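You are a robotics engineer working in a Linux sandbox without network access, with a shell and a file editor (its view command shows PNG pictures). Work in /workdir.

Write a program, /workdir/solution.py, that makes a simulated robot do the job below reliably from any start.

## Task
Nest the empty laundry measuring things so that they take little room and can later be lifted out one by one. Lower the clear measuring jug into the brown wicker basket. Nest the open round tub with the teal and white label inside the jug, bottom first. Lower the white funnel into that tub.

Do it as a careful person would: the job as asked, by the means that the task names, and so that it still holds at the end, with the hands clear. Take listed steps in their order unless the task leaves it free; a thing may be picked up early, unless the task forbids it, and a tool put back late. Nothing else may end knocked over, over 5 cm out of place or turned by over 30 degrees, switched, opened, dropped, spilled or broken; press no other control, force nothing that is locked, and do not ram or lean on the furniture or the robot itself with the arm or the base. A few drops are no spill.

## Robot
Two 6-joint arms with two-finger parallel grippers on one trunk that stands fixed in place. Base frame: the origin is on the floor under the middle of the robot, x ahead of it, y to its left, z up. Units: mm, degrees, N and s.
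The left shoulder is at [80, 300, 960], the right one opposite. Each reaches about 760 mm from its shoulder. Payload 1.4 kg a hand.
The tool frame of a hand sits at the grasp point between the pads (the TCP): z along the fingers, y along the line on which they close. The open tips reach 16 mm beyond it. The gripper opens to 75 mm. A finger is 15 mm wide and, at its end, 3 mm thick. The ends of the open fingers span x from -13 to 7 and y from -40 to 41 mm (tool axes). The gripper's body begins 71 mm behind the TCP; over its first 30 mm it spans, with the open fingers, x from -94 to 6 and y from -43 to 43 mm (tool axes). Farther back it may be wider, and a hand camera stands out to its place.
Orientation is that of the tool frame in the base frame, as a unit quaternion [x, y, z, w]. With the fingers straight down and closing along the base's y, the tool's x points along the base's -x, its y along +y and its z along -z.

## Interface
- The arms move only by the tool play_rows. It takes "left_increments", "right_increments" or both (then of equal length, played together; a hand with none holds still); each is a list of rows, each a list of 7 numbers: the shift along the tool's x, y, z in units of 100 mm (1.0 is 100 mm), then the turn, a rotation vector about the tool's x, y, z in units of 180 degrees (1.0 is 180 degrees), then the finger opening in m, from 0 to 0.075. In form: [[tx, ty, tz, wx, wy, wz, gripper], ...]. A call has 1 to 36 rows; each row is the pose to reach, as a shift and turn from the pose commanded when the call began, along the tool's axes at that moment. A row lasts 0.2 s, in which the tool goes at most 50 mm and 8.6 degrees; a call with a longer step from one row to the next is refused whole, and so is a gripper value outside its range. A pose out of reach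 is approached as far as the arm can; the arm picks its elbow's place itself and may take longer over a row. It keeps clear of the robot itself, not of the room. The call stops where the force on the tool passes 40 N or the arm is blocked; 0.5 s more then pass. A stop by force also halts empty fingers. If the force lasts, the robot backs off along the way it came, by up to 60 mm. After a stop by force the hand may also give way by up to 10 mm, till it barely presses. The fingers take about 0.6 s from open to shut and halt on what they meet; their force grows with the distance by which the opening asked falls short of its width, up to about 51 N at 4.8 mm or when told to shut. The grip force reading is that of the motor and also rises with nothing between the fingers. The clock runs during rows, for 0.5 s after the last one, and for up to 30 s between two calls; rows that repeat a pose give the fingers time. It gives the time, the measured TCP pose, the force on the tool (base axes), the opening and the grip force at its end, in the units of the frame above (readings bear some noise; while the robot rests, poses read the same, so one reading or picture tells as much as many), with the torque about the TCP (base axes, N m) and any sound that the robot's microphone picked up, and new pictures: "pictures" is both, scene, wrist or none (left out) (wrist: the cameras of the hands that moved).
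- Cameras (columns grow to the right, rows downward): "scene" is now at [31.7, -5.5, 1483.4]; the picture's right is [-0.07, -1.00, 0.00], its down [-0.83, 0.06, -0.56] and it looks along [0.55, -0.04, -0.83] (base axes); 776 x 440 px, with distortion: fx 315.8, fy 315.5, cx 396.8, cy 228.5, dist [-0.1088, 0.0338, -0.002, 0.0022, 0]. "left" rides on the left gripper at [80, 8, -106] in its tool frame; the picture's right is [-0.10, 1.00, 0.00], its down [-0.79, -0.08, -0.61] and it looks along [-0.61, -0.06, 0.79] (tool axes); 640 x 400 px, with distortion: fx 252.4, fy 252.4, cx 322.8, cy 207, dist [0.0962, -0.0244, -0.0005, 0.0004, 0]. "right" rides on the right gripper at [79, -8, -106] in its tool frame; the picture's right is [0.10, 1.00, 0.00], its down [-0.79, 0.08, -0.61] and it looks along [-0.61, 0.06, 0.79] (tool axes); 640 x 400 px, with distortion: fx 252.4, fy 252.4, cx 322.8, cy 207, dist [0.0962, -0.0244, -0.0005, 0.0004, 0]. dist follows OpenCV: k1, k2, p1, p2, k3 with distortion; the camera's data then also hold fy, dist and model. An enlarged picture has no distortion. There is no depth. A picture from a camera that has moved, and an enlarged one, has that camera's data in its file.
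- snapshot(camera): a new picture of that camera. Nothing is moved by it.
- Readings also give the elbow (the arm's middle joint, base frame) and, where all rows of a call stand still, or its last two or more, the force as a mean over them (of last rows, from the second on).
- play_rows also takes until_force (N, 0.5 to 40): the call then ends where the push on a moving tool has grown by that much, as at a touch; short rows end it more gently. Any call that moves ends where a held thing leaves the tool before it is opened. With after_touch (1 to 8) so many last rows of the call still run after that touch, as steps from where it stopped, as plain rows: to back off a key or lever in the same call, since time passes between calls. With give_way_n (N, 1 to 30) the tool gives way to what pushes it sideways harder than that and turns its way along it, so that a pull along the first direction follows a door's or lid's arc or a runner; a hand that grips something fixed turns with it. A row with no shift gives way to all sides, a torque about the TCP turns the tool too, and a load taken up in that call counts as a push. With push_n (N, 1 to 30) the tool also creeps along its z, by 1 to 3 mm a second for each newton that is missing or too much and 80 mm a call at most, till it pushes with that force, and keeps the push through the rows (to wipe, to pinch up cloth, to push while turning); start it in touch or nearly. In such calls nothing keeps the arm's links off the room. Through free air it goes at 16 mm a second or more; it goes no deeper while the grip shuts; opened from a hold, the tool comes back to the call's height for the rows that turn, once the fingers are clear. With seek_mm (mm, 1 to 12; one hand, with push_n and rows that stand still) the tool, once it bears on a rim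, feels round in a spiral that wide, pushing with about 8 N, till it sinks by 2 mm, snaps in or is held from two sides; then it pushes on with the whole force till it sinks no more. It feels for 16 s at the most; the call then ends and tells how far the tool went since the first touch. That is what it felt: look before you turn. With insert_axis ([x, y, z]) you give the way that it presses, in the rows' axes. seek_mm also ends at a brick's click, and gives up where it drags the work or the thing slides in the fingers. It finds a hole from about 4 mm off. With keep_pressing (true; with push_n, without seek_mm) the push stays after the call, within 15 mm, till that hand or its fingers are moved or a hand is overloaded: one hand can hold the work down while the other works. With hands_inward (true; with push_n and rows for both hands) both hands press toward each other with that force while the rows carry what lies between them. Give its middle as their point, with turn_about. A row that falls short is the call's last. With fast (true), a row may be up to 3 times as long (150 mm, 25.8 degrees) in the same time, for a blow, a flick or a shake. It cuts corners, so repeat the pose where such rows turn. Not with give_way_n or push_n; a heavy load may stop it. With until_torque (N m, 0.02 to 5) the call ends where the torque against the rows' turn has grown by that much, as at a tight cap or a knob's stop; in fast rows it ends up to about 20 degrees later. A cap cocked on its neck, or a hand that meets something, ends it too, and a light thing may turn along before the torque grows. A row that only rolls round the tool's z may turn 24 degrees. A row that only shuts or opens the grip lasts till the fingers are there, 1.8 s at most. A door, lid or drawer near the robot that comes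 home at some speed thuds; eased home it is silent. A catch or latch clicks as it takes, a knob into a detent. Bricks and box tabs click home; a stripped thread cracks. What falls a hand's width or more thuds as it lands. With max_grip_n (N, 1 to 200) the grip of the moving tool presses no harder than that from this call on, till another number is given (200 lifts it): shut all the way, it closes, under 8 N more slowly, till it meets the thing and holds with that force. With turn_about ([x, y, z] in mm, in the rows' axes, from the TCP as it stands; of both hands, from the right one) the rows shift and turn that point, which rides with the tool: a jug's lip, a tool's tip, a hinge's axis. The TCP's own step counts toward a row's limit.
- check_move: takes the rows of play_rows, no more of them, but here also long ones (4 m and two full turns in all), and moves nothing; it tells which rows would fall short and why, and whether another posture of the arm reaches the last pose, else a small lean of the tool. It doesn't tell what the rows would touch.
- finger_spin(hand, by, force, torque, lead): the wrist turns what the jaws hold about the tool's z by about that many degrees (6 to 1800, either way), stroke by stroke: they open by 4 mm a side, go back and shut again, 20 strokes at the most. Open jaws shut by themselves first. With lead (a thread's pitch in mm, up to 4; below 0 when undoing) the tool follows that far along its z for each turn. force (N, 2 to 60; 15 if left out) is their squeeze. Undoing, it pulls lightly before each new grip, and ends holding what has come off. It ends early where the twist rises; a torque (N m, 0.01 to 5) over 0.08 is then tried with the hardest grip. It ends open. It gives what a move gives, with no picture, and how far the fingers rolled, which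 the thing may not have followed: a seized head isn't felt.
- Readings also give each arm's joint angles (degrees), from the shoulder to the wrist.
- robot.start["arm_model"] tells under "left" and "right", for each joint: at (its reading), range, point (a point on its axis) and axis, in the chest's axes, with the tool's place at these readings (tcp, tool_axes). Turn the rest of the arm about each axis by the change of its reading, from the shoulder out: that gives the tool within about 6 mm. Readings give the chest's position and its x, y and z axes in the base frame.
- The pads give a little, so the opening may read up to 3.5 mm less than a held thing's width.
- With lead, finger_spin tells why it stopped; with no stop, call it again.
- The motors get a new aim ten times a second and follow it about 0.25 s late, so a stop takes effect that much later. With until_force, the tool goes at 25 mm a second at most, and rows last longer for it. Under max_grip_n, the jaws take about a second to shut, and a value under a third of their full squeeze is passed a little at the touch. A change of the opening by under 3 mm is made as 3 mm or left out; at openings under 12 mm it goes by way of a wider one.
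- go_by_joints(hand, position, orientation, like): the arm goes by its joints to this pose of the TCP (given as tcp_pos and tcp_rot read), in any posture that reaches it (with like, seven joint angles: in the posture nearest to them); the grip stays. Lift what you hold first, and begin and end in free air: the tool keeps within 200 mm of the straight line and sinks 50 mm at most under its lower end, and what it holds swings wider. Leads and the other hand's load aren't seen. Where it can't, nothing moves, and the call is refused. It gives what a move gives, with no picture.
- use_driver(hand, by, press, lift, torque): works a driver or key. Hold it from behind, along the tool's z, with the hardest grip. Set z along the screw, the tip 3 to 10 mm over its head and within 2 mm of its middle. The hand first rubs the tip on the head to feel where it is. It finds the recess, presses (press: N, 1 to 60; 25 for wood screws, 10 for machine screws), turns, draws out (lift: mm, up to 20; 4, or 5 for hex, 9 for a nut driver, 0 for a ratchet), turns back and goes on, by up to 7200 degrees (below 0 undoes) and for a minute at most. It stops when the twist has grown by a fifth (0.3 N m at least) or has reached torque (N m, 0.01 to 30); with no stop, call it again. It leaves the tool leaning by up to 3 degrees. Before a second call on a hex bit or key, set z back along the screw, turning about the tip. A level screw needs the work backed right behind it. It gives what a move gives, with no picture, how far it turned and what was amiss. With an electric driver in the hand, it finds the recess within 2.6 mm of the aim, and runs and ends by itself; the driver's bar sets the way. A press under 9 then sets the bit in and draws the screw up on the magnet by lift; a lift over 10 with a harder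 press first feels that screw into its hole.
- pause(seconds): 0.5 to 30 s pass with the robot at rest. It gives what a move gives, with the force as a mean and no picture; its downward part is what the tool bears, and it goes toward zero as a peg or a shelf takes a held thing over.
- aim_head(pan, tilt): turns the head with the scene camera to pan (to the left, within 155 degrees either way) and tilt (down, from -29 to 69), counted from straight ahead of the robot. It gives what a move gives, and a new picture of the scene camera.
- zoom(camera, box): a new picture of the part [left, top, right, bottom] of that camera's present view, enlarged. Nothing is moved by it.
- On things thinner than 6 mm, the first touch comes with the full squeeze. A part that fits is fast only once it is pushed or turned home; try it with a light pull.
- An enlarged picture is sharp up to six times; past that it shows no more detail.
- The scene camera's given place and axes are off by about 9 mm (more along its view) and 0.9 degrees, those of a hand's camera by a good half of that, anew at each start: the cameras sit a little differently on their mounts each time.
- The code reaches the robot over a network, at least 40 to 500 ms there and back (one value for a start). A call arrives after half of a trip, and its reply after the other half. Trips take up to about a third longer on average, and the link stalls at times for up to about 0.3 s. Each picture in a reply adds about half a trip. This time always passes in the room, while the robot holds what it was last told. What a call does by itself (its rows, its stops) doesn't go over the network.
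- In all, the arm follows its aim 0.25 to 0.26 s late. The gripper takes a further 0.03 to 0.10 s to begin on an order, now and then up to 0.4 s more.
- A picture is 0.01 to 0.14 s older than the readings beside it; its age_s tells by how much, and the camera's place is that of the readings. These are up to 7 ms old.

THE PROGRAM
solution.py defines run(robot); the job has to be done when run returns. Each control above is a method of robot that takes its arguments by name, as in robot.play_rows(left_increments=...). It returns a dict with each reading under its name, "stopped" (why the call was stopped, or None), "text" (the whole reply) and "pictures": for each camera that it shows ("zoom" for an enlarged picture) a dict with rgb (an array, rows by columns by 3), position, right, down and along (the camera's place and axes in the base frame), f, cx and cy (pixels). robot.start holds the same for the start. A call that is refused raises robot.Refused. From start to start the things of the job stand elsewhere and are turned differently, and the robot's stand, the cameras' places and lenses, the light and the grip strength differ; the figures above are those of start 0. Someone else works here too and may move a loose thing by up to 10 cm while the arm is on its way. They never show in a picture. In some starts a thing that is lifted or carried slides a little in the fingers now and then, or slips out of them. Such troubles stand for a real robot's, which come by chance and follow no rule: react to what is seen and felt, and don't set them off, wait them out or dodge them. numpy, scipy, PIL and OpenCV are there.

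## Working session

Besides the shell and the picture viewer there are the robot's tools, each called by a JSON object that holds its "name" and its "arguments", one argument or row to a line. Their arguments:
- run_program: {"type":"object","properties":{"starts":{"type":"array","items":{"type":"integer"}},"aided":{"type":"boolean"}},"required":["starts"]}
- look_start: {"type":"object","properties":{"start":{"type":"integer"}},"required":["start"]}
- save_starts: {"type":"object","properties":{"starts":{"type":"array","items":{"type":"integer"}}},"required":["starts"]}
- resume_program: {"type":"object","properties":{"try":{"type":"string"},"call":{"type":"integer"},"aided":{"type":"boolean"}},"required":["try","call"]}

Start 0 reads:
t: 0.0
left_tcp_pos: [397.7, 300.7, 885.1]
left_tcp_rot: [0.001, 1.0, -0.003, 0.002]
left_force: [-0.3, 0.4, 0.2]
left_ft_torque: [0.01, 0.04, 0.01]
left_opening: 75.0
left_gripper_force: 0.0
left_joint angles: [-0.2, 26.7, 0.0, 93.2, 59.9, 89.7, -0.3]
left_elbow: [198.9, 300.9, 1196.2]
right_tcp_pos: [305.3, -300.0, 884.3]
right_tcp_rot: [-0.004, 1.0, -0.003, 0.0]
right_force: [-0.2, 0.2, 0.5]
right_ft_torque: [-0.03, -0.02, 0.0]
right_opening: 75.0
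right_gripper_force: 0.1
right_joint angles: [0.2, 8.0, 0.0, 118.4, 53.7, 90.3, -0.2]
right_elbow: [117.0, -300.0, 1221.1]
chest position: [-0.0, 0.0, 959.8]
chest axes: [[1.0, 0.0, 0.0], [0.0, 1.0, 0.0], [0.0, 0.0, 1.0]]
head pan, tilt: [-4.1, 56.2]
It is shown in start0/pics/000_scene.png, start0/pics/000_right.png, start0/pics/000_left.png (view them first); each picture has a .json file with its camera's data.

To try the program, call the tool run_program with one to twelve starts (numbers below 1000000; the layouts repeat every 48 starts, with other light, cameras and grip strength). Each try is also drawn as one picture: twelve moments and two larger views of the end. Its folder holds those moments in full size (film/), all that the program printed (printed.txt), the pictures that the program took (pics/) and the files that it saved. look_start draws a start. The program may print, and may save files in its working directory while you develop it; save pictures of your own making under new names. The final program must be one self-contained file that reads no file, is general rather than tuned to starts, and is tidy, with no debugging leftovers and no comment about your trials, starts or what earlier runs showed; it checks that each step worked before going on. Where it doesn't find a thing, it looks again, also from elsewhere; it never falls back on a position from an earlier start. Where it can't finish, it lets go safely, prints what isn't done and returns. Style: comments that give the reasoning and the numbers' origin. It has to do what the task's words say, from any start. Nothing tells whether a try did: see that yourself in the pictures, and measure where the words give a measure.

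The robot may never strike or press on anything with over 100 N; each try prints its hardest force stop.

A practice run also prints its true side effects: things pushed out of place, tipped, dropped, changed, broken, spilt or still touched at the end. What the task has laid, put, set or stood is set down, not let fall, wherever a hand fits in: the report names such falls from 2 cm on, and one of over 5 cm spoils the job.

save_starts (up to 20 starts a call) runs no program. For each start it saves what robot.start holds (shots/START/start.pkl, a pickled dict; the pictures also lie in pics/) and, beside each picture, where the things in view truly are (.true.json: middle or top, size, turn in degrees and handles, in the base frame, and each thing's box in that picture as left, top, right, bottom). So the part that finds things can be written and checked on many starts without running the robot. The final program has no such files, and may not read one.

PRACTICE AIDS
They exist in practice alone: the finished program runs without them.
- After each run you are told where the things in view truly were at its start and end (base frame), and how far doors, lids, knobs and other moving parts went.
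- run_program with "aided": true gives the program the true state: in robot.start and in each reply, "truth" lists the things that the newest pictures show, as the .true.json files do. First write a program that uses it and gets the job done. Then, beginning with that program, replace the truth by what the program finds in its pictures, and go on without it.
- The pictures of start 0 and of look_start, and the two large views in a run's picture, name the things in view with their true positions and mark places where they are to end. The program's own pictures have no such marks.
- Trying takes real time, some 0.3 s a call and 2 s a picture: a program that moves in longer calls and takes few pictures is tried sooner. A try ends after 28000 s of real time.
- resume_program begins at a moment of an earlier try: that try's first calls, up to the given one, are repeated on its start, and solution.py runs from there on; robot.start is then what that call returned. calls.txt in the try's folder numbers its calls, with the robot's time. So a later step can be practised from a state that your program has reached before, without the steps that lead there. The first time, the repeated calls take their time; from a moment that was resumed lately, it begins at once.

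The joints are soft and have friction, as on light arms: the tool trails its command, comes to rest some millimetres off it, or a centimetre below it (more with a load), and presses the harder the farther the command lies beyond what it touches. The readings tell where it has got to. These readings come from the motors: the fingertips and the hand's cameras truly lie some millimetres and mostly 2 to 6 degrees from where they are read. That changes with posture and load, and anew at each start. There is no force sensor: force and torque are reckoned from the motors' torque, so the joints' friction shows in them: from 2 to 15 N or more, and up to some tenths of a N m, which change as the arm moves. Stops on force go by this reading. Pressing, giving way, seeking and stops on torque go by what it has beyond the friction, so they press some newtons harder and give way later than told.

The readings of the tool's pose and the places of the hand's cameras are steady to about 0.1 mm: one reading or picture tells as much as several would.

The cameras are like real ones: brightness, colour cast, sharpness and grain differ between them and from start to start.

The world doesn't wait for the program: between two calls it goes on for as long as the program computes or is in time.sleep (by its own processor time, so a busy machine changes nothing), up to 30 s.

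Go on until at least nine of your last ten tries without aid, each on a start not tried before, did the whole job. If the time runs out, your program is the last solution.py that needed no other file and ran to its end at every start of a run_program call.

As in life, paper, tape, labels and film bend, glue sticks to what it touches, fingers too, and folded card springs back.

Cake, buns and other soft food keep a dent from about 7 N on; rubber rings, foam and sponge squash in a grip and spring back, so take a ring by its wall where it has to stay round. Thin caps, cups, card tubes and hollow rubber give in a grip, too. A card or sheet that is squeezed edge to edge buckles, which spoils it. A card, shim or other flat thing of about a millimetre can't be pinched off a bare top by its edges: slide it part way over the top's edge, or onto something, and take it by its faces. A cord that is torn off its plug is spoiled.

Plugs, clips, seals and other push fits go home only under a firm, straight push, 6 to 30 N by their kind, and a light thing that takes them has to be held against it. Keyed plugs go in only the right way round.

```bash
cd /workdir; ls -laR . | head -50; cat start0/pics/*.json; nproc; free -g; python3 -c "import sys,cv2,scipy,numpy;print(sys.version,cv2.__version__,scipy.__version__,numpy.__version__)"; pip list 2>/dev/null
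```

```text
.:
total 16
drwxr-xr-x  4 agent agent 4096 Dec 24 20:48 .
drwxr-xr-x 22 root  root  4096 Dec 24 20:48 ..
drwxr-xr-x  2 agent agent 4096 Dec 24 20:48 pics
drwxr-xr-x  3 agent agent 4096 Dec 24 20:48 start0

./pics:
total 8
drwxr-xr-x 2 agent agent 4096 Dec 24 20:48 .
drwxr-xr-x 4 agent agent 4096 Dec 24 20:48 ..

./start0:
total 12
drwxr-xr-x 3 agent agent 4096 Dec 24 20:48 .
drwxr-xr-x 4 agent agent 4096 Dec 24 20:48 ..
drwxr-xr-x 2 agent agent 4096 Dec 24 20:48 pics

./start0/pics:
total 1324
drwxr-xr-x 2 agent agent   4096 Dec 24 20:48 .
drwxr-xr-x 3 agent agent   4096 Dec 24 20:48 ..
-rw-r--r-- 1 agent agent    275 Jan  1  1970 000_left.json
-rw-r--r-- 1 agent agent 427638 Jan  1  1970 000_left.png
-rw-r--r-- 1 agent agent    276 Jan  1  1970 000_right.json
-rw-r--r-- 1 agent agent 383271 Jan  1  1970 000_right.png
-rw-r--r-- 1 agent agent    273 Jan  1  1970 000_scene.json
-rw-r--r-- 1 agent agent 517972 Jan  1  1970 000_scene.png
{"position": [317.5, 309.6, 990.9], "right": [0.0981, 0.9951, -0.0049], "down": [0.7844, -0.0744, 0.6159], "along": [0.6124, -0.0642, -0.7879], "f": 252.4, "cx": 322.8, "cy": 207.0, "fy": 252.4, "dist": [0.0962, -0.0244, -0.0005, 0.0004, 0], "model": "radial", "age_s": 0.04}{"position": [226.3, -307.0, 990.2], "right": [-0.1059, 0.9944, -0.0042], "down": [0.7866, 0.0863, 0.6114], "along": [0.6084, 0.0614, -0.7912], "f": 252.4, "cx": 322.8, "cy": 207.0, "fy": 252.4, "dist": [0.0962, -0.0244, -0.0005, 0.0004, 0], "model": "radial", "age_s": 0.027}{"position": [31.7, -5.5, 1483.4], "right": [-0.0714, -0.9975, 0.0], "down": [-0.8293, 0.0593, -0.5556], "along": [0.5542, -0.0396, -0.8314], "f": 315.8, "cx": 396.8, "cy": 228.5, "fy": 315.5, "dist": [-0.1088, 0.0338, -0.002, 0.0022, 0], "model": "radial", "age_s": 0.025}2
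               total        used        free      shared  buff/cache   available
Mem:               3           0           3           0           0           3
Swap:              0           0           0
3.13.15 (main, Aug  5 2026, 12:25:43) [GCC 15.3.0] 4.12.0 1.16.1 2.3.5
```

View /workdir/start0/pics/000_scene.png

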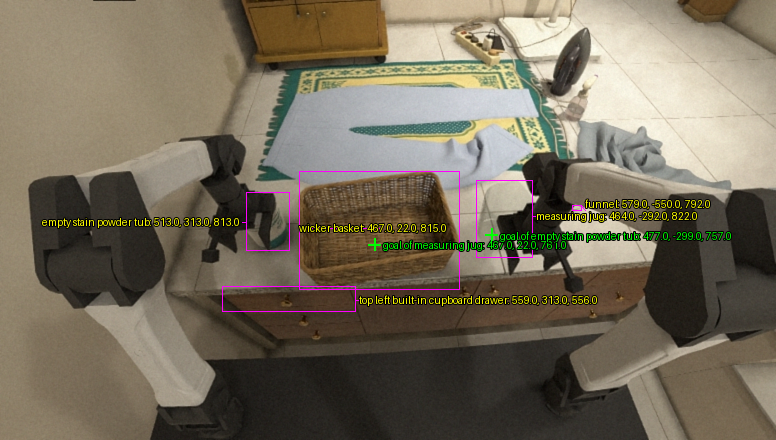

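View /workdir/start0/pics/000_right.png

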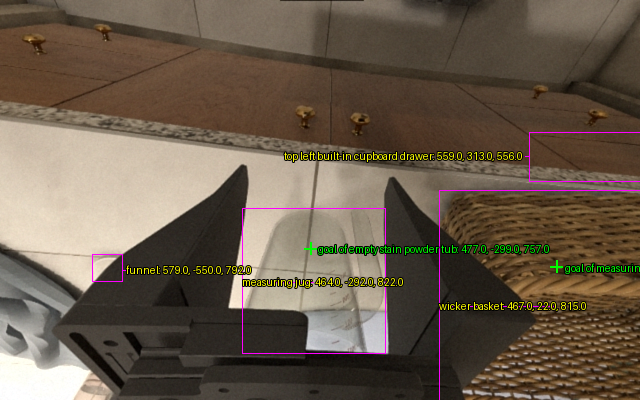

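View /workdir/start0/pics/000_left.png

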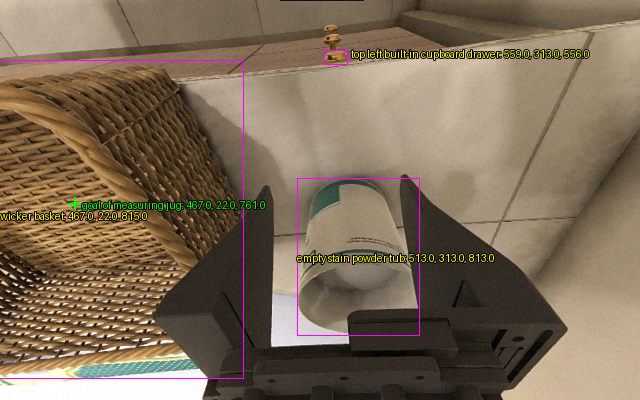

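{"name": "save_starts", "arguments": {
  "starts": [0,1,2,3,4,5,6,7,8,9,10,11,12,13,14,15,16,17,18,19]
}}

```text
shots/0: start.pkl, pics/000_scene.true.json, pics/000_right.true.json, pics/000_left.true.json
shots/1: start.pkl, pics/000_scene.true.json, pics/000_right.true.json, pics/000_left.true.json
shots/2: start.pkl, pics/000_scene.true.json, pics/000_right.true.json, pics/000_left.true.json
shots/3: start.pkl, pics/000_scene.true.json, pics/000_right.true.json, pics/000_left.true.json
shots/4: start.pkl, pics/000_scene.true.json, pics/000_right.true.json, pics/000_left.true.json
shots/5: start.pkl, pics/000_scene.true.json, pics/000_right.true.json, pics/000_left.true.json
shots/6: start.pkl, pics/000_scene.true.json, pics/000_right.true.json, pics/000_left.true.json
shots/7: start.pkl, pics/000_scene.true.json, pics/000_right.true.json, pics/000_left.true.json
shots/8: start.pkl, pics/000_scene.true.json, pics/000_right.true.json, pics/000_left.true.json
shots/9: start.pkl, pics/000_scene.true.json, pics/000_right.true.json, pics/000_left.true.json
shots/10: start.pkl, pics/000_scene.true.json, pics/000_right.true.json, pics/000_left.true.json
shots/11: start.pkl, pics/000_scene.true.json, pics/000_right.true.json, pics/000_left.true.json
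shots/12: start.pkl, pics/000_scene.true.json, pics/000_right.true.json, pics/000_left.true.json
shots/13: start.pkl, pics/000_scene.true.json, pics/000_right.true.json, pics/000_left.true.json
shots/14: start.pkl, pics/000_scene.true.json, pics/000_right.true.json, pics/000_left.true.json
start 15: the simulator could not run this start; take another
shots/16: start.pkl, pics/000_scene.true.json, pics/000_right.true.json, pics/000_left.true.json
shots/17: start.pkl, pics/000_scene.true.json, pics/000_right.true.json, pics/000_left.true.json
shots/18: start.pkl, pics/000_scene.true.json, pics/000_right.true.json, pics/000_left.true.json
shots/19: start.pkl, pics/000_scene.true.json, pics/000_right.true.json, pics/000_left.true.json
```

{"name": "look_start", "arguments": {
  "start": 1
}}

```text
t: 0.0
left_tcp_pos: [396.9, 299.9, 884.8]
left_tcp_rot: [0.004, 1.0, 0.004, 0.0]
left_force: [-0.6, -0.9, 0.2]
left_ft_torque: [0.0, 0.04, -0.02]
left_opening: 74.9
left_gripper_force: 0.1
left_joint angles: [0.3, 26.7, 0.0, 93.3, 60.0, 90.4, -0.3]
left_elbow: [199.0, 299.0, 1195.9]
right_tcp_pos: [296.3, -568.4, 889.0]
right_tcp_rot: [0.0, 1.0, -0.009, 0.003]
right_force: [0.3, 0.1, -0.3]
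right_ft_torque: [-0.01, 0.02, 0.0]
right_opening: 74.9
right_gripper_force: 0.1
right_joint angles: [-43.5, 27.1, 0.0, 91.7, 60.1, 90.5, -43.6]
right_elbow: [162.1, -396.1, 1195.0]
chest position: [-0.1, 0.1, 960.1]
chest axes: [[1.0, 0.0, 0.0], [0.0, 1.0, 0.0], [0.0, 0.0, 1.0]]
head pan, tilt: [-3.5, 45.6]
pictures: runs/002_start1/pics/000_scene.png, runs/002_start1/pics/000_right.png, runs/002_start1/pics/000_left.png
```

```bash
cd /workdir; cat shots/0/pics/000_scene.true.json; echo; cat shots/1/pics/000_scene.true.json; echo; python3 -c "
import pickle
d=pickle.load(open('shots/0/start.pkl','rb'))
for k,v in d.items():
    if k=='pictures':
        for c,p in v.items(): print(c,{a:(b.shape if hasattr(b,'shape') else b) for a,b in p.items()})
    else: print(k,repr(v))
"
```

```text
{"time_s": 0.0, "things": [{"name": "measuring jug", "centre": [464.0, -292.0, 822.0], "size": [173.0, 120.0, 145.0], "yaw": 149.0, "tilt": 0, "foot_top_z": [750.0, 895.0], "handles": [[395.0, -250.0, 830.0]], "box": [476, 180, 532, 257]}, {"name": "wicker basket", "centre": [467.0, 22.0, 815.0], "size": [360.0, 250.0, 130.0], "yaw": 96.0, "tilt": 0, "foot_top_z": [750.0, 880.0], "box": [299, 171, 459, 289]}, {"name": "empty stain powder tub", "centre": [513.0, 313.0, 813.0], "size": [104.0, 104.0, 125.0], "yaw": -12.0, "tilt": 0, "foot_top_z": [750.0, 875.0], "box": [246, 192, 289, 250]}, {"name": "funnel", "centre": [579.0, -550.0, 792.0], "size": [90.0, 75.0, 85.0], "yaw": 86.0, "tilt": 0, "foot_top_z": [750.0, 835.0], "box": [572, 205, 581, 210]}, {"name": "top left built-in cupboard drawer", "centre": [559.0, 313.0, 556.0], "handles": [[381.0, 313.0, 574.0]], "moves": "slides", "axis": [-1.0, 0.0, 0.0], "now": 0.0, "shut_open": [0.0, 353.0], "box": [222, 286, 355, 311]}]}
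{"time_s": 0.0, "things": [{"name": "measuring jug", "centre": [496.0, -316.0, 822.0], "size": [173.0, 120.0, 145.0], "yaw": -84.0, "tilt": 0, "foot_top_z": [750.0, 895.0], "handles": [[505.0, -395.0, 830.0]], "box": [474, 240, 539, 306]}, {"name": "wicker basket", "centre": [500.0, 50.0, 815.0], "size": [360.0, 250.0, 130.0], "yaw": -90.0, "tilt": 0, "foot_top_z": [750.0, 880.0], "box": [285, 230, 441, 335]}, {"name": "empty stain powder tub", "centre": [572.0, 372.0, 813.0], "size": [104.0, 104.0, 125.0], "yaw": 179.0, "tilt": 0, "foot_top_z": [750.0, 875.0], "box": [240, 239, 268, 293]}, {"name": "funnel", "centre": [518.0, -516.0, 792.0], "size": [90.0, 75.0, 85.0], "yaw": 79.0, "tilt": 0, "foot_top_z": [750.0, 835.0], "box": [543, 258, 575, 289]}, {"name": "top left built-in cupboard drawer", "centre": [559.0, 363.0, 556.0], "handles": [[381.0, 363.0, 574.0]], "moves": "slides", "axis": [-1.0, 0.0, 0.0], "now": 0.0, "shut_open": [0.0, 353.0], "box": [206, 347, 339, 375]}]}
stopped None
text 't: 0.0\nleft_tcp_pos: [397.7, 300.7, 885.1]\nleft_tcp_rot: [0.001, 1.0, -0.003, 0.002]\nleft_force: [-0.3, 0.4, 0.2]\nleft_ft_torque: [0.01, 0.04, 0.01]\nleft_opening: 75.0\nleft_gripper_force: 0.0\nleft_joint angles: [-0.2, 26.7, 0.0, 93.2, 59.9, 89.7, -0.3]\nleft_elbow: [198.9, 300.9, 1196.2]\nright_tcp_pos: [305.3, -300.0, 884.3]\nright_tcp_rot: [-0.004, 1.0, -0.003, 0.0]\nright_force: [-0.2, 0.2, 0.5]\nright_ft_torque: [-0.03, -0.02, 0.0]\nright_opening: 75.0\nright_gripper_force: 0.1\nright_joint angles: [0.2, 8.0, 0.0, 118.4, 53.7, 90.3, -0.2]\nright_elbow: [117.0, -300.0, 1221.1]\nchest position: [-0.0, 0.0, 959.8]\nchest axes: [[1.0, 0.0, 0.0], [0.0, 1.0, 0.0], [0.0, 0.0, 1.0]]\nhead pan, tilt: [-4.1, 56.2]'
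t 0.0
left_tcp_pos [397.7, 300.7, 885.1]
left_tcp_rot [0.001, 1.0, -0.003, 0.002]
left_force [-0.3, 0.4, 0.2]
left_ft_torque [0.01, 0.04, 0.01]
left_opening 75.0
left_gripper_force 0.0
left_joint angles [-0.2, 26.7, 0.0, 93.2, 59.9, 89.7, -0.3]
left_elbow [198.9, 300.9, 1196.2]
right_tcp_pos [305.3, -300.0, 884.3]
right_tcp_rot [-0.004, 1.0, -0.003, 0.0]
right_force [-0.2, 0.2, 0.5]
right_ft_torque [-0.03, -0.02, 0.0]
right_opening 75.0
right_gripper_force 0.1
right_joint angles [0.2, 8.0, 0.0, 118.4, 53.7, 90.3, -0.2]
right_elbow [117.0, -300.0, 1221.1]
chest position [-0.0, 0.0, 959.8]
chest axes [[1.0, 0.0, 0.0], [0.0, 1.0, 0.0], [0.0, 0.0, 1.0]]
head pan, tilt [-4.1, 56.2]
scene {'position': (3,), 'right': (3,), 'down': (3,), 'along': (3,), 'f': 315.8, 'cx': 396.8, 'cy': 228.5, 'fy': 315.5, 'dist': (5,), 'model': 'radial', 'age_s': 0.025, 'rgb': (440, 776, 3)}
right {'position': (3,), 'right': (3,), 'down': (3,), 'along': (3,), 'f': 252.4, 'cx': 322.8, 'cy': 207.0, 'fy': 252.4, 'dist': (5,), 'model': 'radial', 'age_s': 0.027, 'rgb': (400, 640, 3)}
left {'position': (3,), 'right': (3,), 'down': (3,), 'along': (3,), 'f': 252.4, 'cx': 322.8, 'cy': 207.0, 'fy': 252.4, 'dist': (5,), 'model': 'radial', 'age_s': 0.04, 'rgb': (400, 640, 3)}
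arm_model {'left': {'at': [-0.24, 26.69, 0.0, 93.23, 59.86, 89.66, -0.3], 'range': [[-148.0, 173.0], [-88.0, 118.0], [0.0, 0.0], [2.0, 175.0], [-88.0, 88.0], [2.0, 178.0], [-118.0, 118.0]], 'point': [[60.0, 300.0, -40.9], [80.0, 300.1, 0.0], [80.0, 300.1, 0.0], [198.6, 300.6, 235.9], [440.9, 301.6, 165.7], [480.6, 301.8, 91.8], [441.3, 301.4, 56.4]], 'axis': [[0.0, 0.0, -1.0], [-0.0042, 1.0, 0.0], [0.0, 0.0, 0.0], [-0.0042, 1.0, 0.0], [-0.0042, 1.0, 0.0], [1.0, 0.0042, 0.0038], [-0.0038, 0.006, 1.0]], 'slides': [False, False, False, False, False, False, False], 'tcp': [397.8, 300.7, -74.8], 'tool_axes': [[-1.0, 0.001, -0.0038], [0.0011, 1.0, -0.006], [0.0038, -0.006, -1.0]]}, 'right': {'at': [0.24, 8.01, 0.0, 118.36, 53.67, 90.3, -0.23], 'range': [[-148.0, 173.0], [-88.0, 118.0], [0.0, 0.0], [2.0, 175.0], [-88.0, 88.0], [2.0, 178.0], [-118.0, 118.0]], 'point': [[60.0, -300.0, -40.9], [80.0, -299.9, 0.0], [80.0, -299.9, 0.0], [116.8, -299.7, 261.4], [349.6, -298.7, 164.4], [389.1, -298.6, 90.4], [349.6, -299.0, 55.1]], 'axis': [[0.0, 0.0, 1.0], [-0.0043, 1.0, 0.0], [0.0, 0.0, 0.0], [-0.0043, 1.0, 0.0], [-0.0043, 1.0, 0.0], [-1.0, -0.0043, 0.0007], [-0.0007, -0.0052, -1.0]], 'slides': [False, False, False, False, False, False, False], 'tcp': [305.5, -300.0, -75.8], 'tool_axes': [[-1.0, -0.0082, 0.0007], [-0.0082, 1.0, -0.0052], [-0.0007, -0.0052, -1.0]]}}
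```

{"name": "save_starts", "arguments": {
  "starts": [20,21,22,23,24,25,26,27,28,29]
}}

```text
shots/20: start.pkl, pics/000_scene.true.json, pics/000_right.true.json, pics/000_left.true.json
start 21: the simulator could not run this start; take another
shots/22: start.pkl, pics/000_scene.true.json, pics/000_right.true.json, pics/000_left.true.json
shots/23: start.pkl, pics/000_scene.true.json, pics/000_right.true.json, pics/000_left.true.json
shots/24: start.pkl, pics/000_scene.true.json, pics/000_right.true.json, pics/000_left.true.json
shots/25: start.pkl, pics/000_scene.true.json, pics/000_right.true.json, pics/000_left.true.json
shots/26: start.pkl, pics/000_scene.true.json, pics/000_right.true.json, pics/000_left.true.json
shots/27: start.pkl, pics/000_scene.true.json, pics/000_right.true.json, pics/000_left.true.json
shots/28: start.pkl, pics/000_scene.true.json, pics/000_right.true.json, pics/000_left.true.json
shots/29: start.pkl, pics/000_scene.true.json, pics/000_right.true.json, pics/000_left.true.json
```

View /workdir/runs/002_start1/pics/000_scene.png

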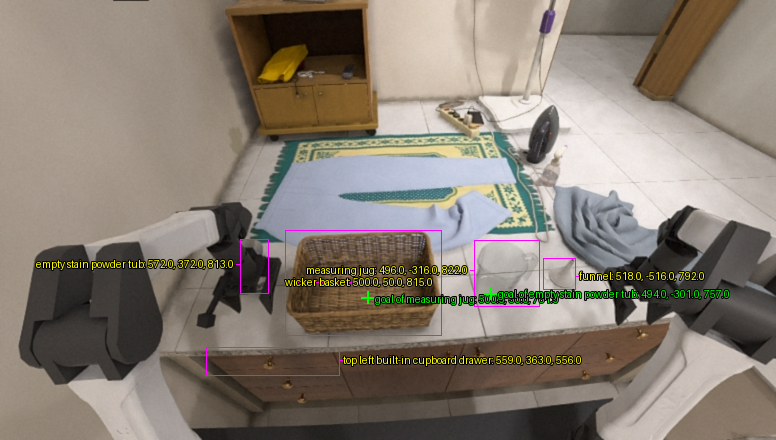

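```bash
cd /workdir; cat > tab.py <<'E'
import json,glob,pickle,os
for s in sorted(int(x) for x in os.listdir('shots')):
    if not os.path.exists(f'shots/{s}/start.pkl'): continue
    th={}
    for c in ['scene','left','right']:
        for t in json.load(open(f'shots/{s}/pics/000_{c}.true.json'))['things']: th[t['name']]=t
    d=pickle.load(open(f'shots/{s}/start.pkl','rb'))
    o=f'{s:3d}'
    for n in ['wicker basket','measuring jug','empty stain powder tub','funnel']:
        t=th.get(n)
        o+=' | '+(f"{t['centre'][0]:.0f},{t['centre'][1]:.0f},{t['centre'][2]:.0f} y{t['yaw']:.0f} t{t['tilt']} {[int(v) for v in t['size']]}" if t else '-')
    o+=f" | L{[int(v) for v in d['left_tcp_pos']]} R{[int(v) for v in d['right_tcp_pos']]} dr{th.get('top left built-in cupboard drawer',{}).get('handles')}"
    print(o, [n for n in th if n not in ['wicker basket','measuring jug','empty stain powder tub','funnel','top left built-in cupboard drawer']])
E
python3 tab.py
python3 -c "
from PIL import Image
import glob
ss=[2,3,4,5,6,7]
W=Image.new('RGB',(776*2,440*3))
for i,s in enumerate(ss): W.paste(Image.open(f'shots/{s}/pics/000_scene.png'),(776*(i%2),440*(i//2)))
W.save('/tmp/m.png')
"
```

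```text
  0 | 467,22,815 y96 t0 [360, 250, 130] | 464,-292,822 y149 t0 [173, 120, 145] | 513,313,813 y-12 t0 [104, 104, 125] | 579,-550,792 y86 t0 [90, 75, 85] | L[397, 300, 885] R[305, -300, 884] dr[[381.0, 313.0, 574.0]] []
  1 | 500,50,815 y-90 t0 [360, 250, 130] | 496,-316,822 y-84 t0 [173, 120, 145] | 572,372,813 y179 t0 [104, 104, 125] | 518,-516,792 y79 t0 [90, 75, 85] | L[396, 299, 884] R[296, -568, 889] dr[[381.0, 363.0, 574.0]] []
  2 | 432,13,815 y-83 t0 [360, 250, 130] | 463,-282,822 y162 t0 [173, 120, 145] | 441,421,813 y178 t0 [104, 104, 125] | 473,-542,792 y6 t0 [90, 75, 85] | L[398, 299, 885] R[306, -299, 884] dr[[331.0, 363.0, 574.0]] []
  3 | 550,200,815 y-90 t0 [360, 250, 130] | 597,-131,822 y92 t0 [173, 120, 145] | 454,466,813 y-92 t0 [104, 104, 125] | 488,-382,792 y29 t0 [90, 75, 85] | L[393, 300, 891] R[397, -300, 884] drNone []
  4 | 550,0,815 y-90 t0 [360, 250, 130] | 512,-282,822 y-4 t0 [173, 120, 145] | 616,273,813 y-106 t0 [104, 104, 125] | 455,-475,792 y-90 t0 [90, 75, 85] | L[397, 299, 886] R[397, -298, 885] dr[[431.0, 313.0, 574.0]] []
  5 | 500,0,815 y-90 t0 [360, 250, 130] | 453,-284,822 y-90 t0 [173, 120, 145] | 526,416,813 y-85 t0 [104, 104, 125] | 430,-568,792 y-150 t0 [90, 75, 85] | L[397, 300, 885] R[302, -299, 884] dr[[381.0, 313.0, 574.0]] []
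  6 | 450,100,815 y-90 t0 [360, 250, 130] | 437,-197,822 y-74 t0 [173, 120, 145] | 474,394,813 y-109 t0 [104, 104, 125] | 491,-407,792 y-105 t0 [90, 75, 85] | L[396, 301, 885] R[397, -301, 884] dr[[331.0, 413.0, 574.0]] []
  7 | 505,11,815 y89 t0 [360, 250, 130] | 581,-282,822 y-163 t0 [173, 120, 145] | 538,385,813 y9 t0 [104, 104, 125] | 551,-573,792 y-70 t0 [90, 75, 85] | L[399, 298, 885] R[397, -299, 884] dr[[431.0, 313.0, 574.0]] []
  8 | 500,0,815 y-90 t0 [360, 250, 130] | 504,-291,822 y104 t0 [173, 120, 145] | 532,356,813 y-62 t0 [104, 104, 125] | 507,-570,792 y-1 t0 [90, 75, 85] | L[397, 299, 885] R[282, -576, 887] dr[[381.0, 313.0, 574.0]] []
  9 | 550,0,815 y-90 t0 [360, 250, 130] | 519,-274,822 y-172 t0 [173, 120, 145] | 548,260,813 y77 t0 [104, 104, 125] | 589,-483,792 y68 t0 [90, 75, 85] | L[397, 302, 885] R[283, -576, 888] dr[[431.0, 313.0, 574.0]] []
 10 | 500,50,815 y-90 t0 [360, 250, 130] | 508,-282,822 y165 t0 [173, 120, 145] | 476,365,813 y-118 t0 [104, 104, 125] | 551,-526,792 y143 t0 [90, 75, 85] | L[393, 299, 890] R[295, -565, 886] dr[[381.0, 363.0, 574.0]] []
 11 | 500,150,815 y-90 t0 [360, 250, 130] | 433,-188,822 y63 t0 [173, 120, 145] | 414,546,813 y139 t0 [104, 104, 125] | 550,-391,792 y72 t0 [90, 75, 85] | L[396, 300, 884] R[306, -298, 884] dr[[381.0, 463.0, 574.0]] []
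 12 | 500,-12,815 y-89 t0 [360, 250, 130] | 524,-386,822 y-18 t0 [173, 120, 145] | 569,470,813 y162 t0 [104, 104, 125] | 482,-538,792 y14 t0 [90, 75, 85] | L[397, 297, 885] R[290, -572, 888] dr[[381.0, 363.0, 574.0]] []
 13 | 550,100,815 y-90 t0 [360, 250, 130] | 590,-210,822 y-82 t0 [173, 120, 145] | 616,514,813 y-162 t0 [104, 104, 125] | 450,-460,792 y55 t0 [90, 75, 85] | L[397, 299, 885] R[394, -300, 884] dr[[431.0, 413.0, 574.0]] []
 14 | 450,50,815 y-90 t0 [360, 250, 130] | 467,-316,822 y-84 t0 [173, 120, 145] | 479,320,813 y126 t0 [104, 104, 125] | 404,-477,792 y-73 t0 [90, 75, 85] | L[398, 297, 885] R[285, -573, 886] dr[[331.0, 363.0, 574.0]] ['grey trousers']
 16 | 472,106,815 y-99 t0 [360, 250, 130] | 441,-245,822 y-165 t0 [173, 120, 145] | 441,425,813 y-20 t0 [104, 104, 125] | 421,-521,792 y-42 t0 [90, 75, 85] | L[397, 300, 886] R[305, -301, 884] dr[[381.0, 363.0, 574.0]] []
 17 | 534,-1,815 y-97 t0 [360, 250, 130] | 566,-317,822 y156 t0 [173, 120, 145] | 609,363,813 y118 t0 [104, 104, 125] | 444,-540,792 y2 t0 [90, 75, 85] | L[397, 299, 885] R[289, -574, 887] dr[[431.0, 313.0, 574.0]] []
 18 | 635,130,815 y-93 t0 [360, 250, 130] | 590,-187,822 y-17 t0 [173, 120, 145] | 577,437,813 y173 t0 [104, 104, 125] | 569,-471,792 y-54 t0 [90, 75, 85] | L[398, 299, 885] R[399, -299, 884] drNone []
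 19 | 550,100,815 y-90 t0 [360, 250, 130] | 535,-208,822 y24 t0 [173, 120, 145] | 496,377,813 y134 t0 [104, 104, 125] | 621,-405,792 y-115 t0 [90, 75, 85] | L[399, 302, 885] R[397, -299, 884] dr[[431.0, 413.0, 574.0]] []
 20 | 550,0,815 y-90 t0 [360, 250, 130] | 495,-275,822 y-16 t0 [173, 120, 145] | 524,316,813 y-148 t0 [104, 104, 125] | - | L[397, 302, 885] R[306, -300, 884] dr[[431.0, 313.0, 574.0]] []
 22 | 500,100,815 y-90 t0 [360, 250, 130] | 418,-218,822 y-82 t0 [173, 120, 145] | 464,497,813 y-115 t0 [104, 104, 125] | 451,-412,792 y-71 t0 [90, 75, 85] | L[402, 304, 896] R[304, -302, 884] dr[[381.0, 413.0, 574.0]] []
 23 | 500,50,815 y-90 t0 [360, 250, 130] | 484,-279,822 y28 t0 [173, 120, 145] | 506,316,813 y54 t0 [104, 104, 125] | 576,-480,792 y95 t0 [90, 75, 85] | L[396, 302, 885] R[305, -299, 883] dr[[381.0, 363.0, 574.0]] []
 24 | 460,91,815 y-89 t0 [360, 250, 130] | 467,-259,822 y-39 t0 [173, 120, 145] | 443,435,813 y-146 t0 [104, 104, 125] | 463,-489,792 y-84 t0 [90, 75, 85] | L[306, 302, 885] R[306, -297, 884] dr[[381.0, 413.0, 574.0]] []
 25 | 433,123,815 y96 t0 [360, 250, 130] | 359,-227,822 y-88 t0 [173, 120, 145] | 522,404,813 y-1 t0 [104, 104, 125] | 503,-483,792 y104 t0 [90, 75, 85] | L[396, 300, 884] R[495, -299, 873] dr[[331.0, 413.0, 574.0]] []
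 26 | 535,93,815 y-85 t0 [360, 250, 130] | 529,-228,822 y-84 t0 [173, 120, 145] | 621,362,813 y-97 t0 [104, 104, 125] | 594,-417,792 y49 t0 [90, 75, 85] | L[305, 300, 884] R[398, -299, 884] drNone []
 27 | 478,181,815 y-83 t0 [360, 250, 130] | 509,-131,822 y16 t0 [173, 120, 145] | 429,486,813 y-156 t0 [104, 104, 125] | 495,-443,792 y-5 t0 [90, 75, 85] | L[305, 302, 884] R[397, -301, 884] dr[[381.0, 463.0, 574.0]] []
 28 | 550,0,815 y-90 t0 [360, 250, 130] | 532,-380,822 y-141 t0 [173, 120, 145] | 606,273,813 y-127 t0 [104, 104, 125] | 574,-553,792 y46 t0 [90, 75, 85] | L[396, 302, 885] R[267, -590, 884] dr[[431.0, 313.0, 574.0]] []
 29 | 486,77,815 y-96 t0 [360, 250, 130] | 496,-238,822 y175 t0 [173, 120, 145] | 425,430,813 y-42 t0 [104, 104, 125] | 540,-458,792 y-164 t0 [90, 75, 85] | L[305, 299, 884] R[396, -299, 884] dr[[381.0, 413.0, 574.0]] []
```

View /tmp/m.png

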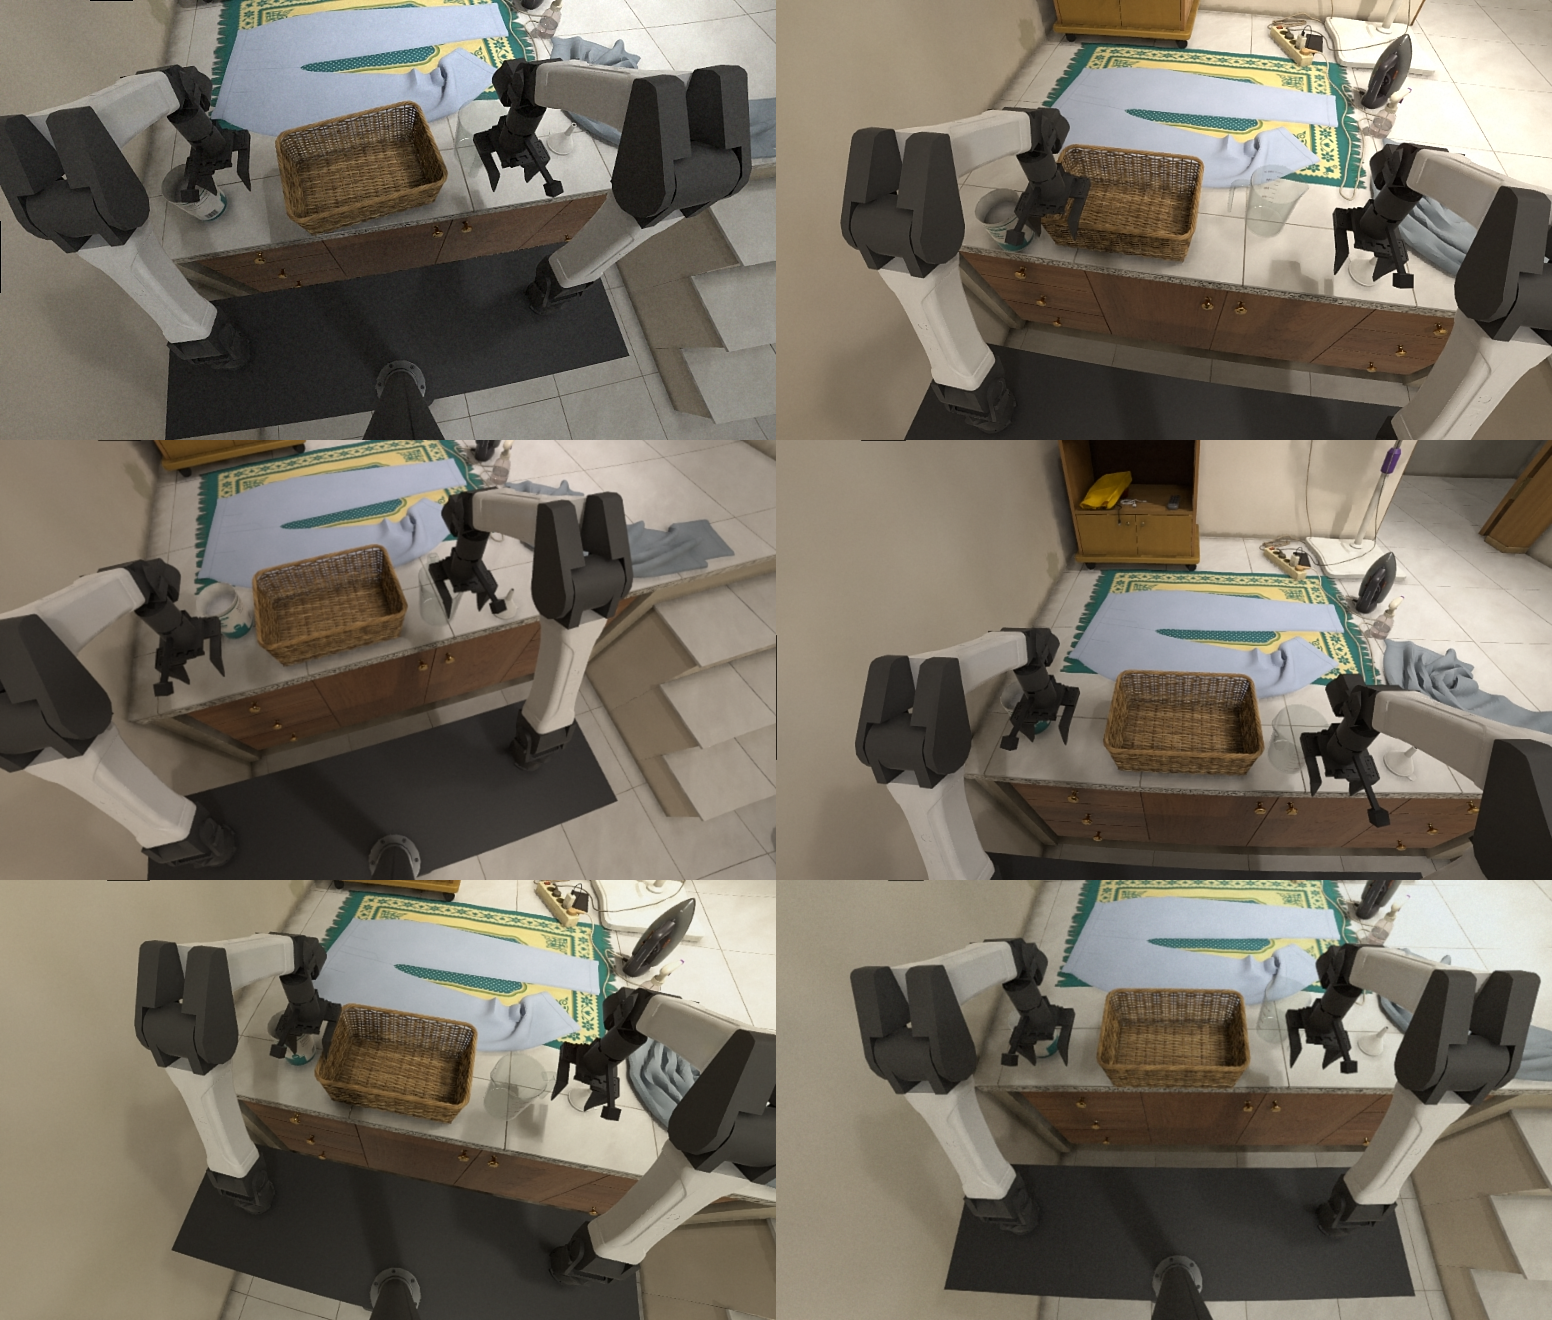

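```bash
cd /workdir; mkdir -p dev; cat > dev/kin.py <<'E'
import numpy as np, pickle
from scipy.spatial.transform import Rotation as Rot
from scipy.optimize import least_squares
class Kin:
    def __init__(s, m, chest=(0,0,960)):
        s.at=np.array(m['at']); s.rng=np.array(m['range']); s.pt=np.array(m['point'])+chest; s.ax=np.array(m['axis'])
        s.tcp=np.array(m['tcp'])+chest; s.R0=np.array(m['tool_axes']).T
        s.idx=[i for i in range(7) if s.rng[i,1]>s.rng[i,0]]
    def fk(s,q,all=False):
        R=np.eye(3); t=np.zeros(3); pts=[]
        for i in s.idx:
            pts.append(R@s.pt[i]+t)
            Ri=Rot.from_rotvec(s.ax[i]*np.radians(q[i]-s.at[i])).as_matrix()
            t=t+R@(s.pt[i]-Ri@s.pt[i]); R=R@Ri
        if all: return pts
        return R@s.tcp+t, R@s.R0
    def ik(s,p,R,q0=None):
        q=np.array(s.at if q0 is None else q0,float)
        def f(x):
            q[s.idx]=x; a,B=s.fk(q)
            return np.r_[a-p, 300*Rot.from_matrix(B@R.T).as_rotvec()]
        lo,hi=s.rng[s.idx].T
        r=least_squares(f,np.clip(q[s.idx],lo+.1,hi-.1),bounds=(lo,hi))
        q[s.idx]=r.x
        return q,np.linalg.norm(r.fun)
DOWN=np.diag([-1.,1,-1])
if __name__=='__main__':
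    d=pickle.load(open('shots/0/start.pkl','rb'))
    K=Kin(d['arm_model']['right'])
    for z in [830,900,1000,1060,1100,1150,1200]:
        o=f'{z}: '
        for r in range(200,800,50):
            q,e=K.ik(np.array([r,-300,z]),DOWN)
            o+=f' {r}:'+(f'{q[4]:.0f}/{q[3]:.0f}' if e<1 else '--')
        print(o)
    print('yaw 180')
    for yaw in [0,45,90,115]:
      for z in [900,1060]:
        o=f'yaw{yaw} {z}: '
        for r in range(400,800,25):
            q,e=K.ik(np.array([r,-300,z]),Rot.from_euler('z',yaw,degrees=True).as_matrix()@DOWN)
            o+=f' {r}:'+(f'{q[4]:.0f}' if e<1 else '--')
        print(o)
    for pitch in [10,20,30]:
      for z in [900,1060,1100]:
        o=f'pitch{pitch} {z}: '
        for r in range(500,850,25):
            q,e=K.ik(np.array([r,-300,z]),Rot.from_euler('y',-pitch,degrees=True).as_matrix()@DOWN)
            o+=f' {r}:'+(f'{q[4]:.0f}' if e<1 else '--')
        print(o)
E
python3 dev/kin.py
```

```text
830:  200:39/149 250:39/138 300:41/126 350:44/114 400:49/99 450:56/82 500:67/59 550:-- 600:-- 650:-- 700:-- 750:--
900:  200:60/137 250:57/128 300:57/117 350:59/105 400:63/90 450:70/72 500:82/45 550:-- 600:-- 650:-- 700:-- 750:--
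1000:  200:83/116 250:81/108 300:80/97 350:82/85 400:86/68 450:-- 500:-- 550:-- 600:-- 650:-- 700:-- 750:--
1060:  200:-- 250:-- 300:-- 350:-- 400:-- 450:-- 500:-- 550:-- 600:-- 650:-- 700:-- 750:--
1100:  200:-- 250:-- 300:-- 350:-- 400:-- 450:-- 500:-- 550:-- 600:-- 650:-- 700:-- 750:--
1150:  200:-- 250:-- 300:-- 350:-- 400:-- 450:-- 500:-- 550:-- 600:-- 650:-- 700:-- 750:--
1200:  200:-- 250:-- 300:-- 350:-- 400:-- 450:-- 500:-- 550:-- 600:-- 650:-- 700:-- 750:--
yaw 180
yaw0 900:  400:63 425:66 450:70 475:75 500:82 525:-- 550:-- 575:-- 600:-- 625:-- 650:-- 675:-- 700:-- 725:-- 750:-- 775:--
yaw0 1060:  400:-- 425:-- 450:-- 475:-- 500:-- 525:-- 550:-- 575:-- 600:-- 625:-- 650:-- 675:-- 700:-- 725:-- 750:-- 775:--
yaw45 900:  400:62 425:65 450:68 475:72 500:78 525:88 550:-- 575:-- 600:-- 625:-- 650:-- 675:-- 700:-- 725:-- 750:-- 775:--
yaw45 1060:  400:-- 425:-- 450:-- 475:-- 500:-- 525:-- 550:-- 575:-- 600:-- 625:-- 650:-- 675:-- 700:-- 725:-- 750:-- 775:--
yaw90 900:  400:60 425:62 450:64 475:68 500:71 525:77 550:85 575:-- 600:-- 625:-- 650:-- 675:-- 700:-- 725:-- 750:-- 775:--
yaw90 1060:  400:-- 425:-- 450:-- 475:-- 500:-- 525:-- 550:-- 575:-- 600:-- 625:-- 650:-- 675:-- 700:-- 725:-- 750:-- 775:--
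yaw115 900:  400:59 425:60 450:62 475:65 500:68 525:73 550:78 575:88 600:-- 625:-- 650:-- 675:-- 700:-- 725:-- 750:-- 775:--
yaw115 1060:  400:-- 425:-- 450:-- 475:-- 500:-- 525:-- 550:-- 575:-- 600:-- 625:-- 650:-- 675:-- 700:-- 725:-- 750:-- 775:--
pitch10 900:  500:62 525:68 550:76 575:-- 600:-- 625:-- 650:-- 675:-- 700:-- 725:-- 750:-- 775:-- 800:-- 825:--
pitch10 1060:  500:-- 525:-- 550:-- 575:-- 600:-- 625:-- 650:-- 675:-- 700:-- 725:-- 750:-- 775:-- 800:-- 825:--
pitch10 1100:  500:-- 525:-- 550:-- 575:-- 600:-- 625:-- 650:-- 675:-- 700:-- 725:-- 750:-- 775:-- 800:-- 825:--
pitch20 900:  500:45 525:49 550:53 575:59 600:70 625:-- 650:-- 675:-- 700:-- 725:-- 750:-- 775:-- 800:-- 825:--
pitch20 1060:  500:-- 525:-- 550:-- 575:-- 600:-- 625:-- 650:-- 675:-- 700:-- 725:-- 750:-- 775:-- 800:-- 825:--
pitch20 1100:  500:-- 525:-- 550:-- 575:-- 600:-- 625:-- 650:-- 675:-- 700:-- 725:-- 750:-- 775:-- 800:-- 825:--
pitch30 900:  500:29 525:31 550:34 575:38 600:42 625:49 650:65 675:-- 700:-- 725:-- 750:-- 775:-- 800:-- 825:--
pitch30 1060:  500:66 525:70 550:77 575:-- 600:-- 625:-- 650:-- 675:-- 700:-- 725:-- 750:-- 775:-- 800:-- 825:--
pitch30 1100:  500:80 525:-- 550:-- 575:-- 600:-- 625:-- 650:-- 675:-- 700:-- 725:-- 750:-- 775:-- 800:-- 825:--
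```

{"name": "look_start", "arguments": {
  "start": 3
}}

```text
t: 0.0
left_tcp_pos: [393.9, 300.7, 891.7]
left_tcp_rot: [0.004, 1.0, 0.004, -0.006]
left_force: [0.3, 0.6, -0.8]
left_ft_torque: [0.0, -0.01, 0.0]
left_opening: 75.0
left_gripper_force: 0.0
left_joint angles: [0.1, 26.3, 0.0, 92.4, 62.0, 90.4, -0.3]
left_elbow: [197.1, 299.8, 1196.9]
right_tcp_pos: [397.9, -300.5, 884.3]
right_tcp_rot: [0.0, 1.0, 0.003, 0.003]
right_force: [-0.5, 0.3, 0.0]
right_ft_torque: [-0.01, -0.03, 0.01]
right_opening: 75.0
right_gripper_force: 0.2
right_joint angles: [-0.3, 26.7, 0.0, 93.4, 59.7, 89.6, -0.3]
right_elbow: [199.0, -301.1, 1196.0]
chest position: [-0.0, -0.0, 960.2]
chest axes: [[1.0, 0.0, 0.0], [0.0, 1.0, 0.0], [0.0, 0.0, 1.0]]
head pan, tilt: [8.3, 55.2]
pictures: runs/004_start3/pics/000_scene.png, runs/004_start3/pics/000_right.png, runs/004_start3/pics/000_left.png
```

View /workdir/runs/004_start3/pics/000_scene.png

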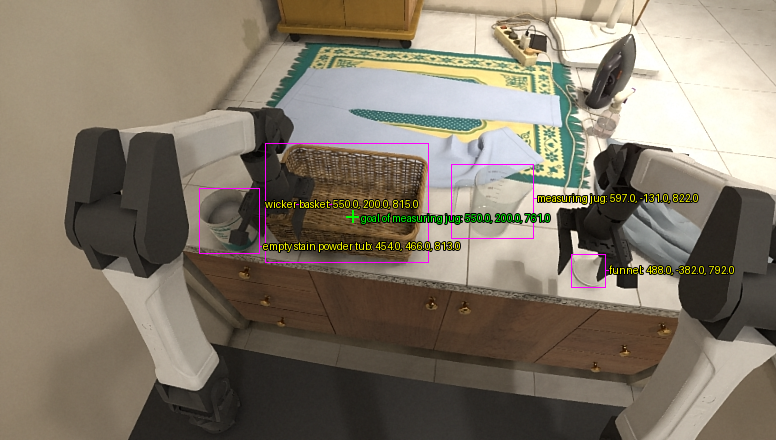

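```bash
cd /workdir; cat > dev/reach.py <<'E'
from kin import *
d=pickle.load(open('/workdir/shots/0/start.pkl','rb'))
K=Kin(d['arm_model']['right'])
def ori(head,pitch): return Rot.from_euler('ZY',[head,-pitch],degrees=True).as_matrix()@DOWN
for head in [0,30,60]:
  print('heading off',head)
  for pitch in [20,25,30,35,40,45,50,60,70]:
    o=f'pitch {pitch}: '
    for z in [830,850,890,950,1000,1030,1060,1100]:
        lo,hi=350,900
        if K.ik(np.array([60+lo,-300,z]),ori(head,pitch))[1]>.5: o+=f' z{z}:---'; continue
        while hi-lo>3:
            m=(lo+hi)/2
            q,e=K.ik(np.array([60+m,-300,z]),ori(head,pitch))
            if e<.5: lo=m
            else: hi=m
        o+=f' z{z}:{lo:.0f}'
    print(o)
E
cd dev; python3 reach.py
```

```text
heading off 0
pitch 20:  z830:565 z850:561 z890:548 z950:522 z1000:494 z1030:470 z1060:438 z1100:367
pitch 25:  z830:586 z850:582 z890:569 z950:546 z1000:518 z1030:496 z1060:472 z1100:421
pitch 30:  z830:608 z850:604 z890:593 z950:569 z1000:541 z1030:522 z1060:498 z1100:460
pitch 35:  z830:629 z850:625 z890:614 z950:593 z1000:567 z1030:548 z1060:524 z1100:490
pitch 40:  z830:651 z850:646 z890:636 z950:614 z1000:591 z1030:573 z1060:552 z1100:518
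pitch 45:  z830:670 z850:666 z890:657 z950:638 z1000:614 z1030:597 z1060:578 z1100:546
pitch 50:  z830:687 z850:685 z890:679 z950:659 z1000:638 z1030:623 z1060:604 z1100:573
pitch 60:  z830:722 z850:720 z890:715 z950:700 z1000:683 z1030:668 z1060:653 z1100:627
pitch 70:  z830:745 z850:745 z890:743 z950:735 z1000:720 z1030:709 z1060:696 z1100:674
heading off 30
pitch 20:  z830:558 z850:554 z890:541 z950:515 z1000:485 z1030:460 z1060:423 z1100:---
pitch 25:  z830:578 z850:573 z890:561 z950:537 z1000:509 z1030:485 z1060:457 z1100:395
pitch 30:  z830:597 z850:593 z890:580 z950:556 z1000:528 z1030:509 z1060:485 z1100:438
pitch 35:  z830:614 z850:610 z890:599 z950:578 z1000:550 z1030:530 z1060:509 z1100:470
pitch 40:  z830:634 z850:629 z890:619 z950:597 z1000:571 z1030:554 z1060:533 z1100:496
pitch 45:  z830:651 z850:646 z890:638 z950:616 z1000:593 z1030:576 z1060:556 z1100:522
pitch 50:  z830:668 z850:664 z890:657 z950:638 z1000:614 z1030:599 z1060:580 z1100:548
pitch 60:  z830:698 z850:696 z890:689 z950:674 z1000:655 z1030:642 z1060:625 z1100:599
pitch 70:  z830:722 z850:722 z890:717 z950:707 z1000:692 z1030:681 z1060:668 z1100:644
heading off 60
pitch 20:  z830:543 z850:539 z890:526 z950:498 z1000:455 z1030:419 z1060:354 z1100:---
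pitch 25:  z830:554 z850:548 z890:537 z950:509 z1000:472 z1030:440 z1060:387 z1100:---
pitch 30:  z830:563 z850:558 z890:548 z950:522 z1000:490 z1030:460 z1060:414 z1100:---
pitch 35:  z830:573 z850:569 z890:558 z950:533 z1000:503 z1030:477 z1060:440 z1100:---
pitch 40:  z830:584 z850:580 z890:567 z950:543 z1000:518 z1030:494 z1060:462 z1100:378
pitch 45:  z830:593 z850:588 z890:578 z950:556 z1000:530 z1030:509 z1060:481 z1100:419
pitch 50:  z830:601 z850:599 z890:588 z950:567 z1000:541 z1030:524 z1060:500 z1100:451
pitch 60:  z830:621 z850:619 z890:610 z950:591 z1000:569 z1030:552 z1060:533 z1100:500
pitch 70:  z830:640 z850:640 z890:634 z950:619 z1000:601 z1030:586 z1060:569 z1100:539
```

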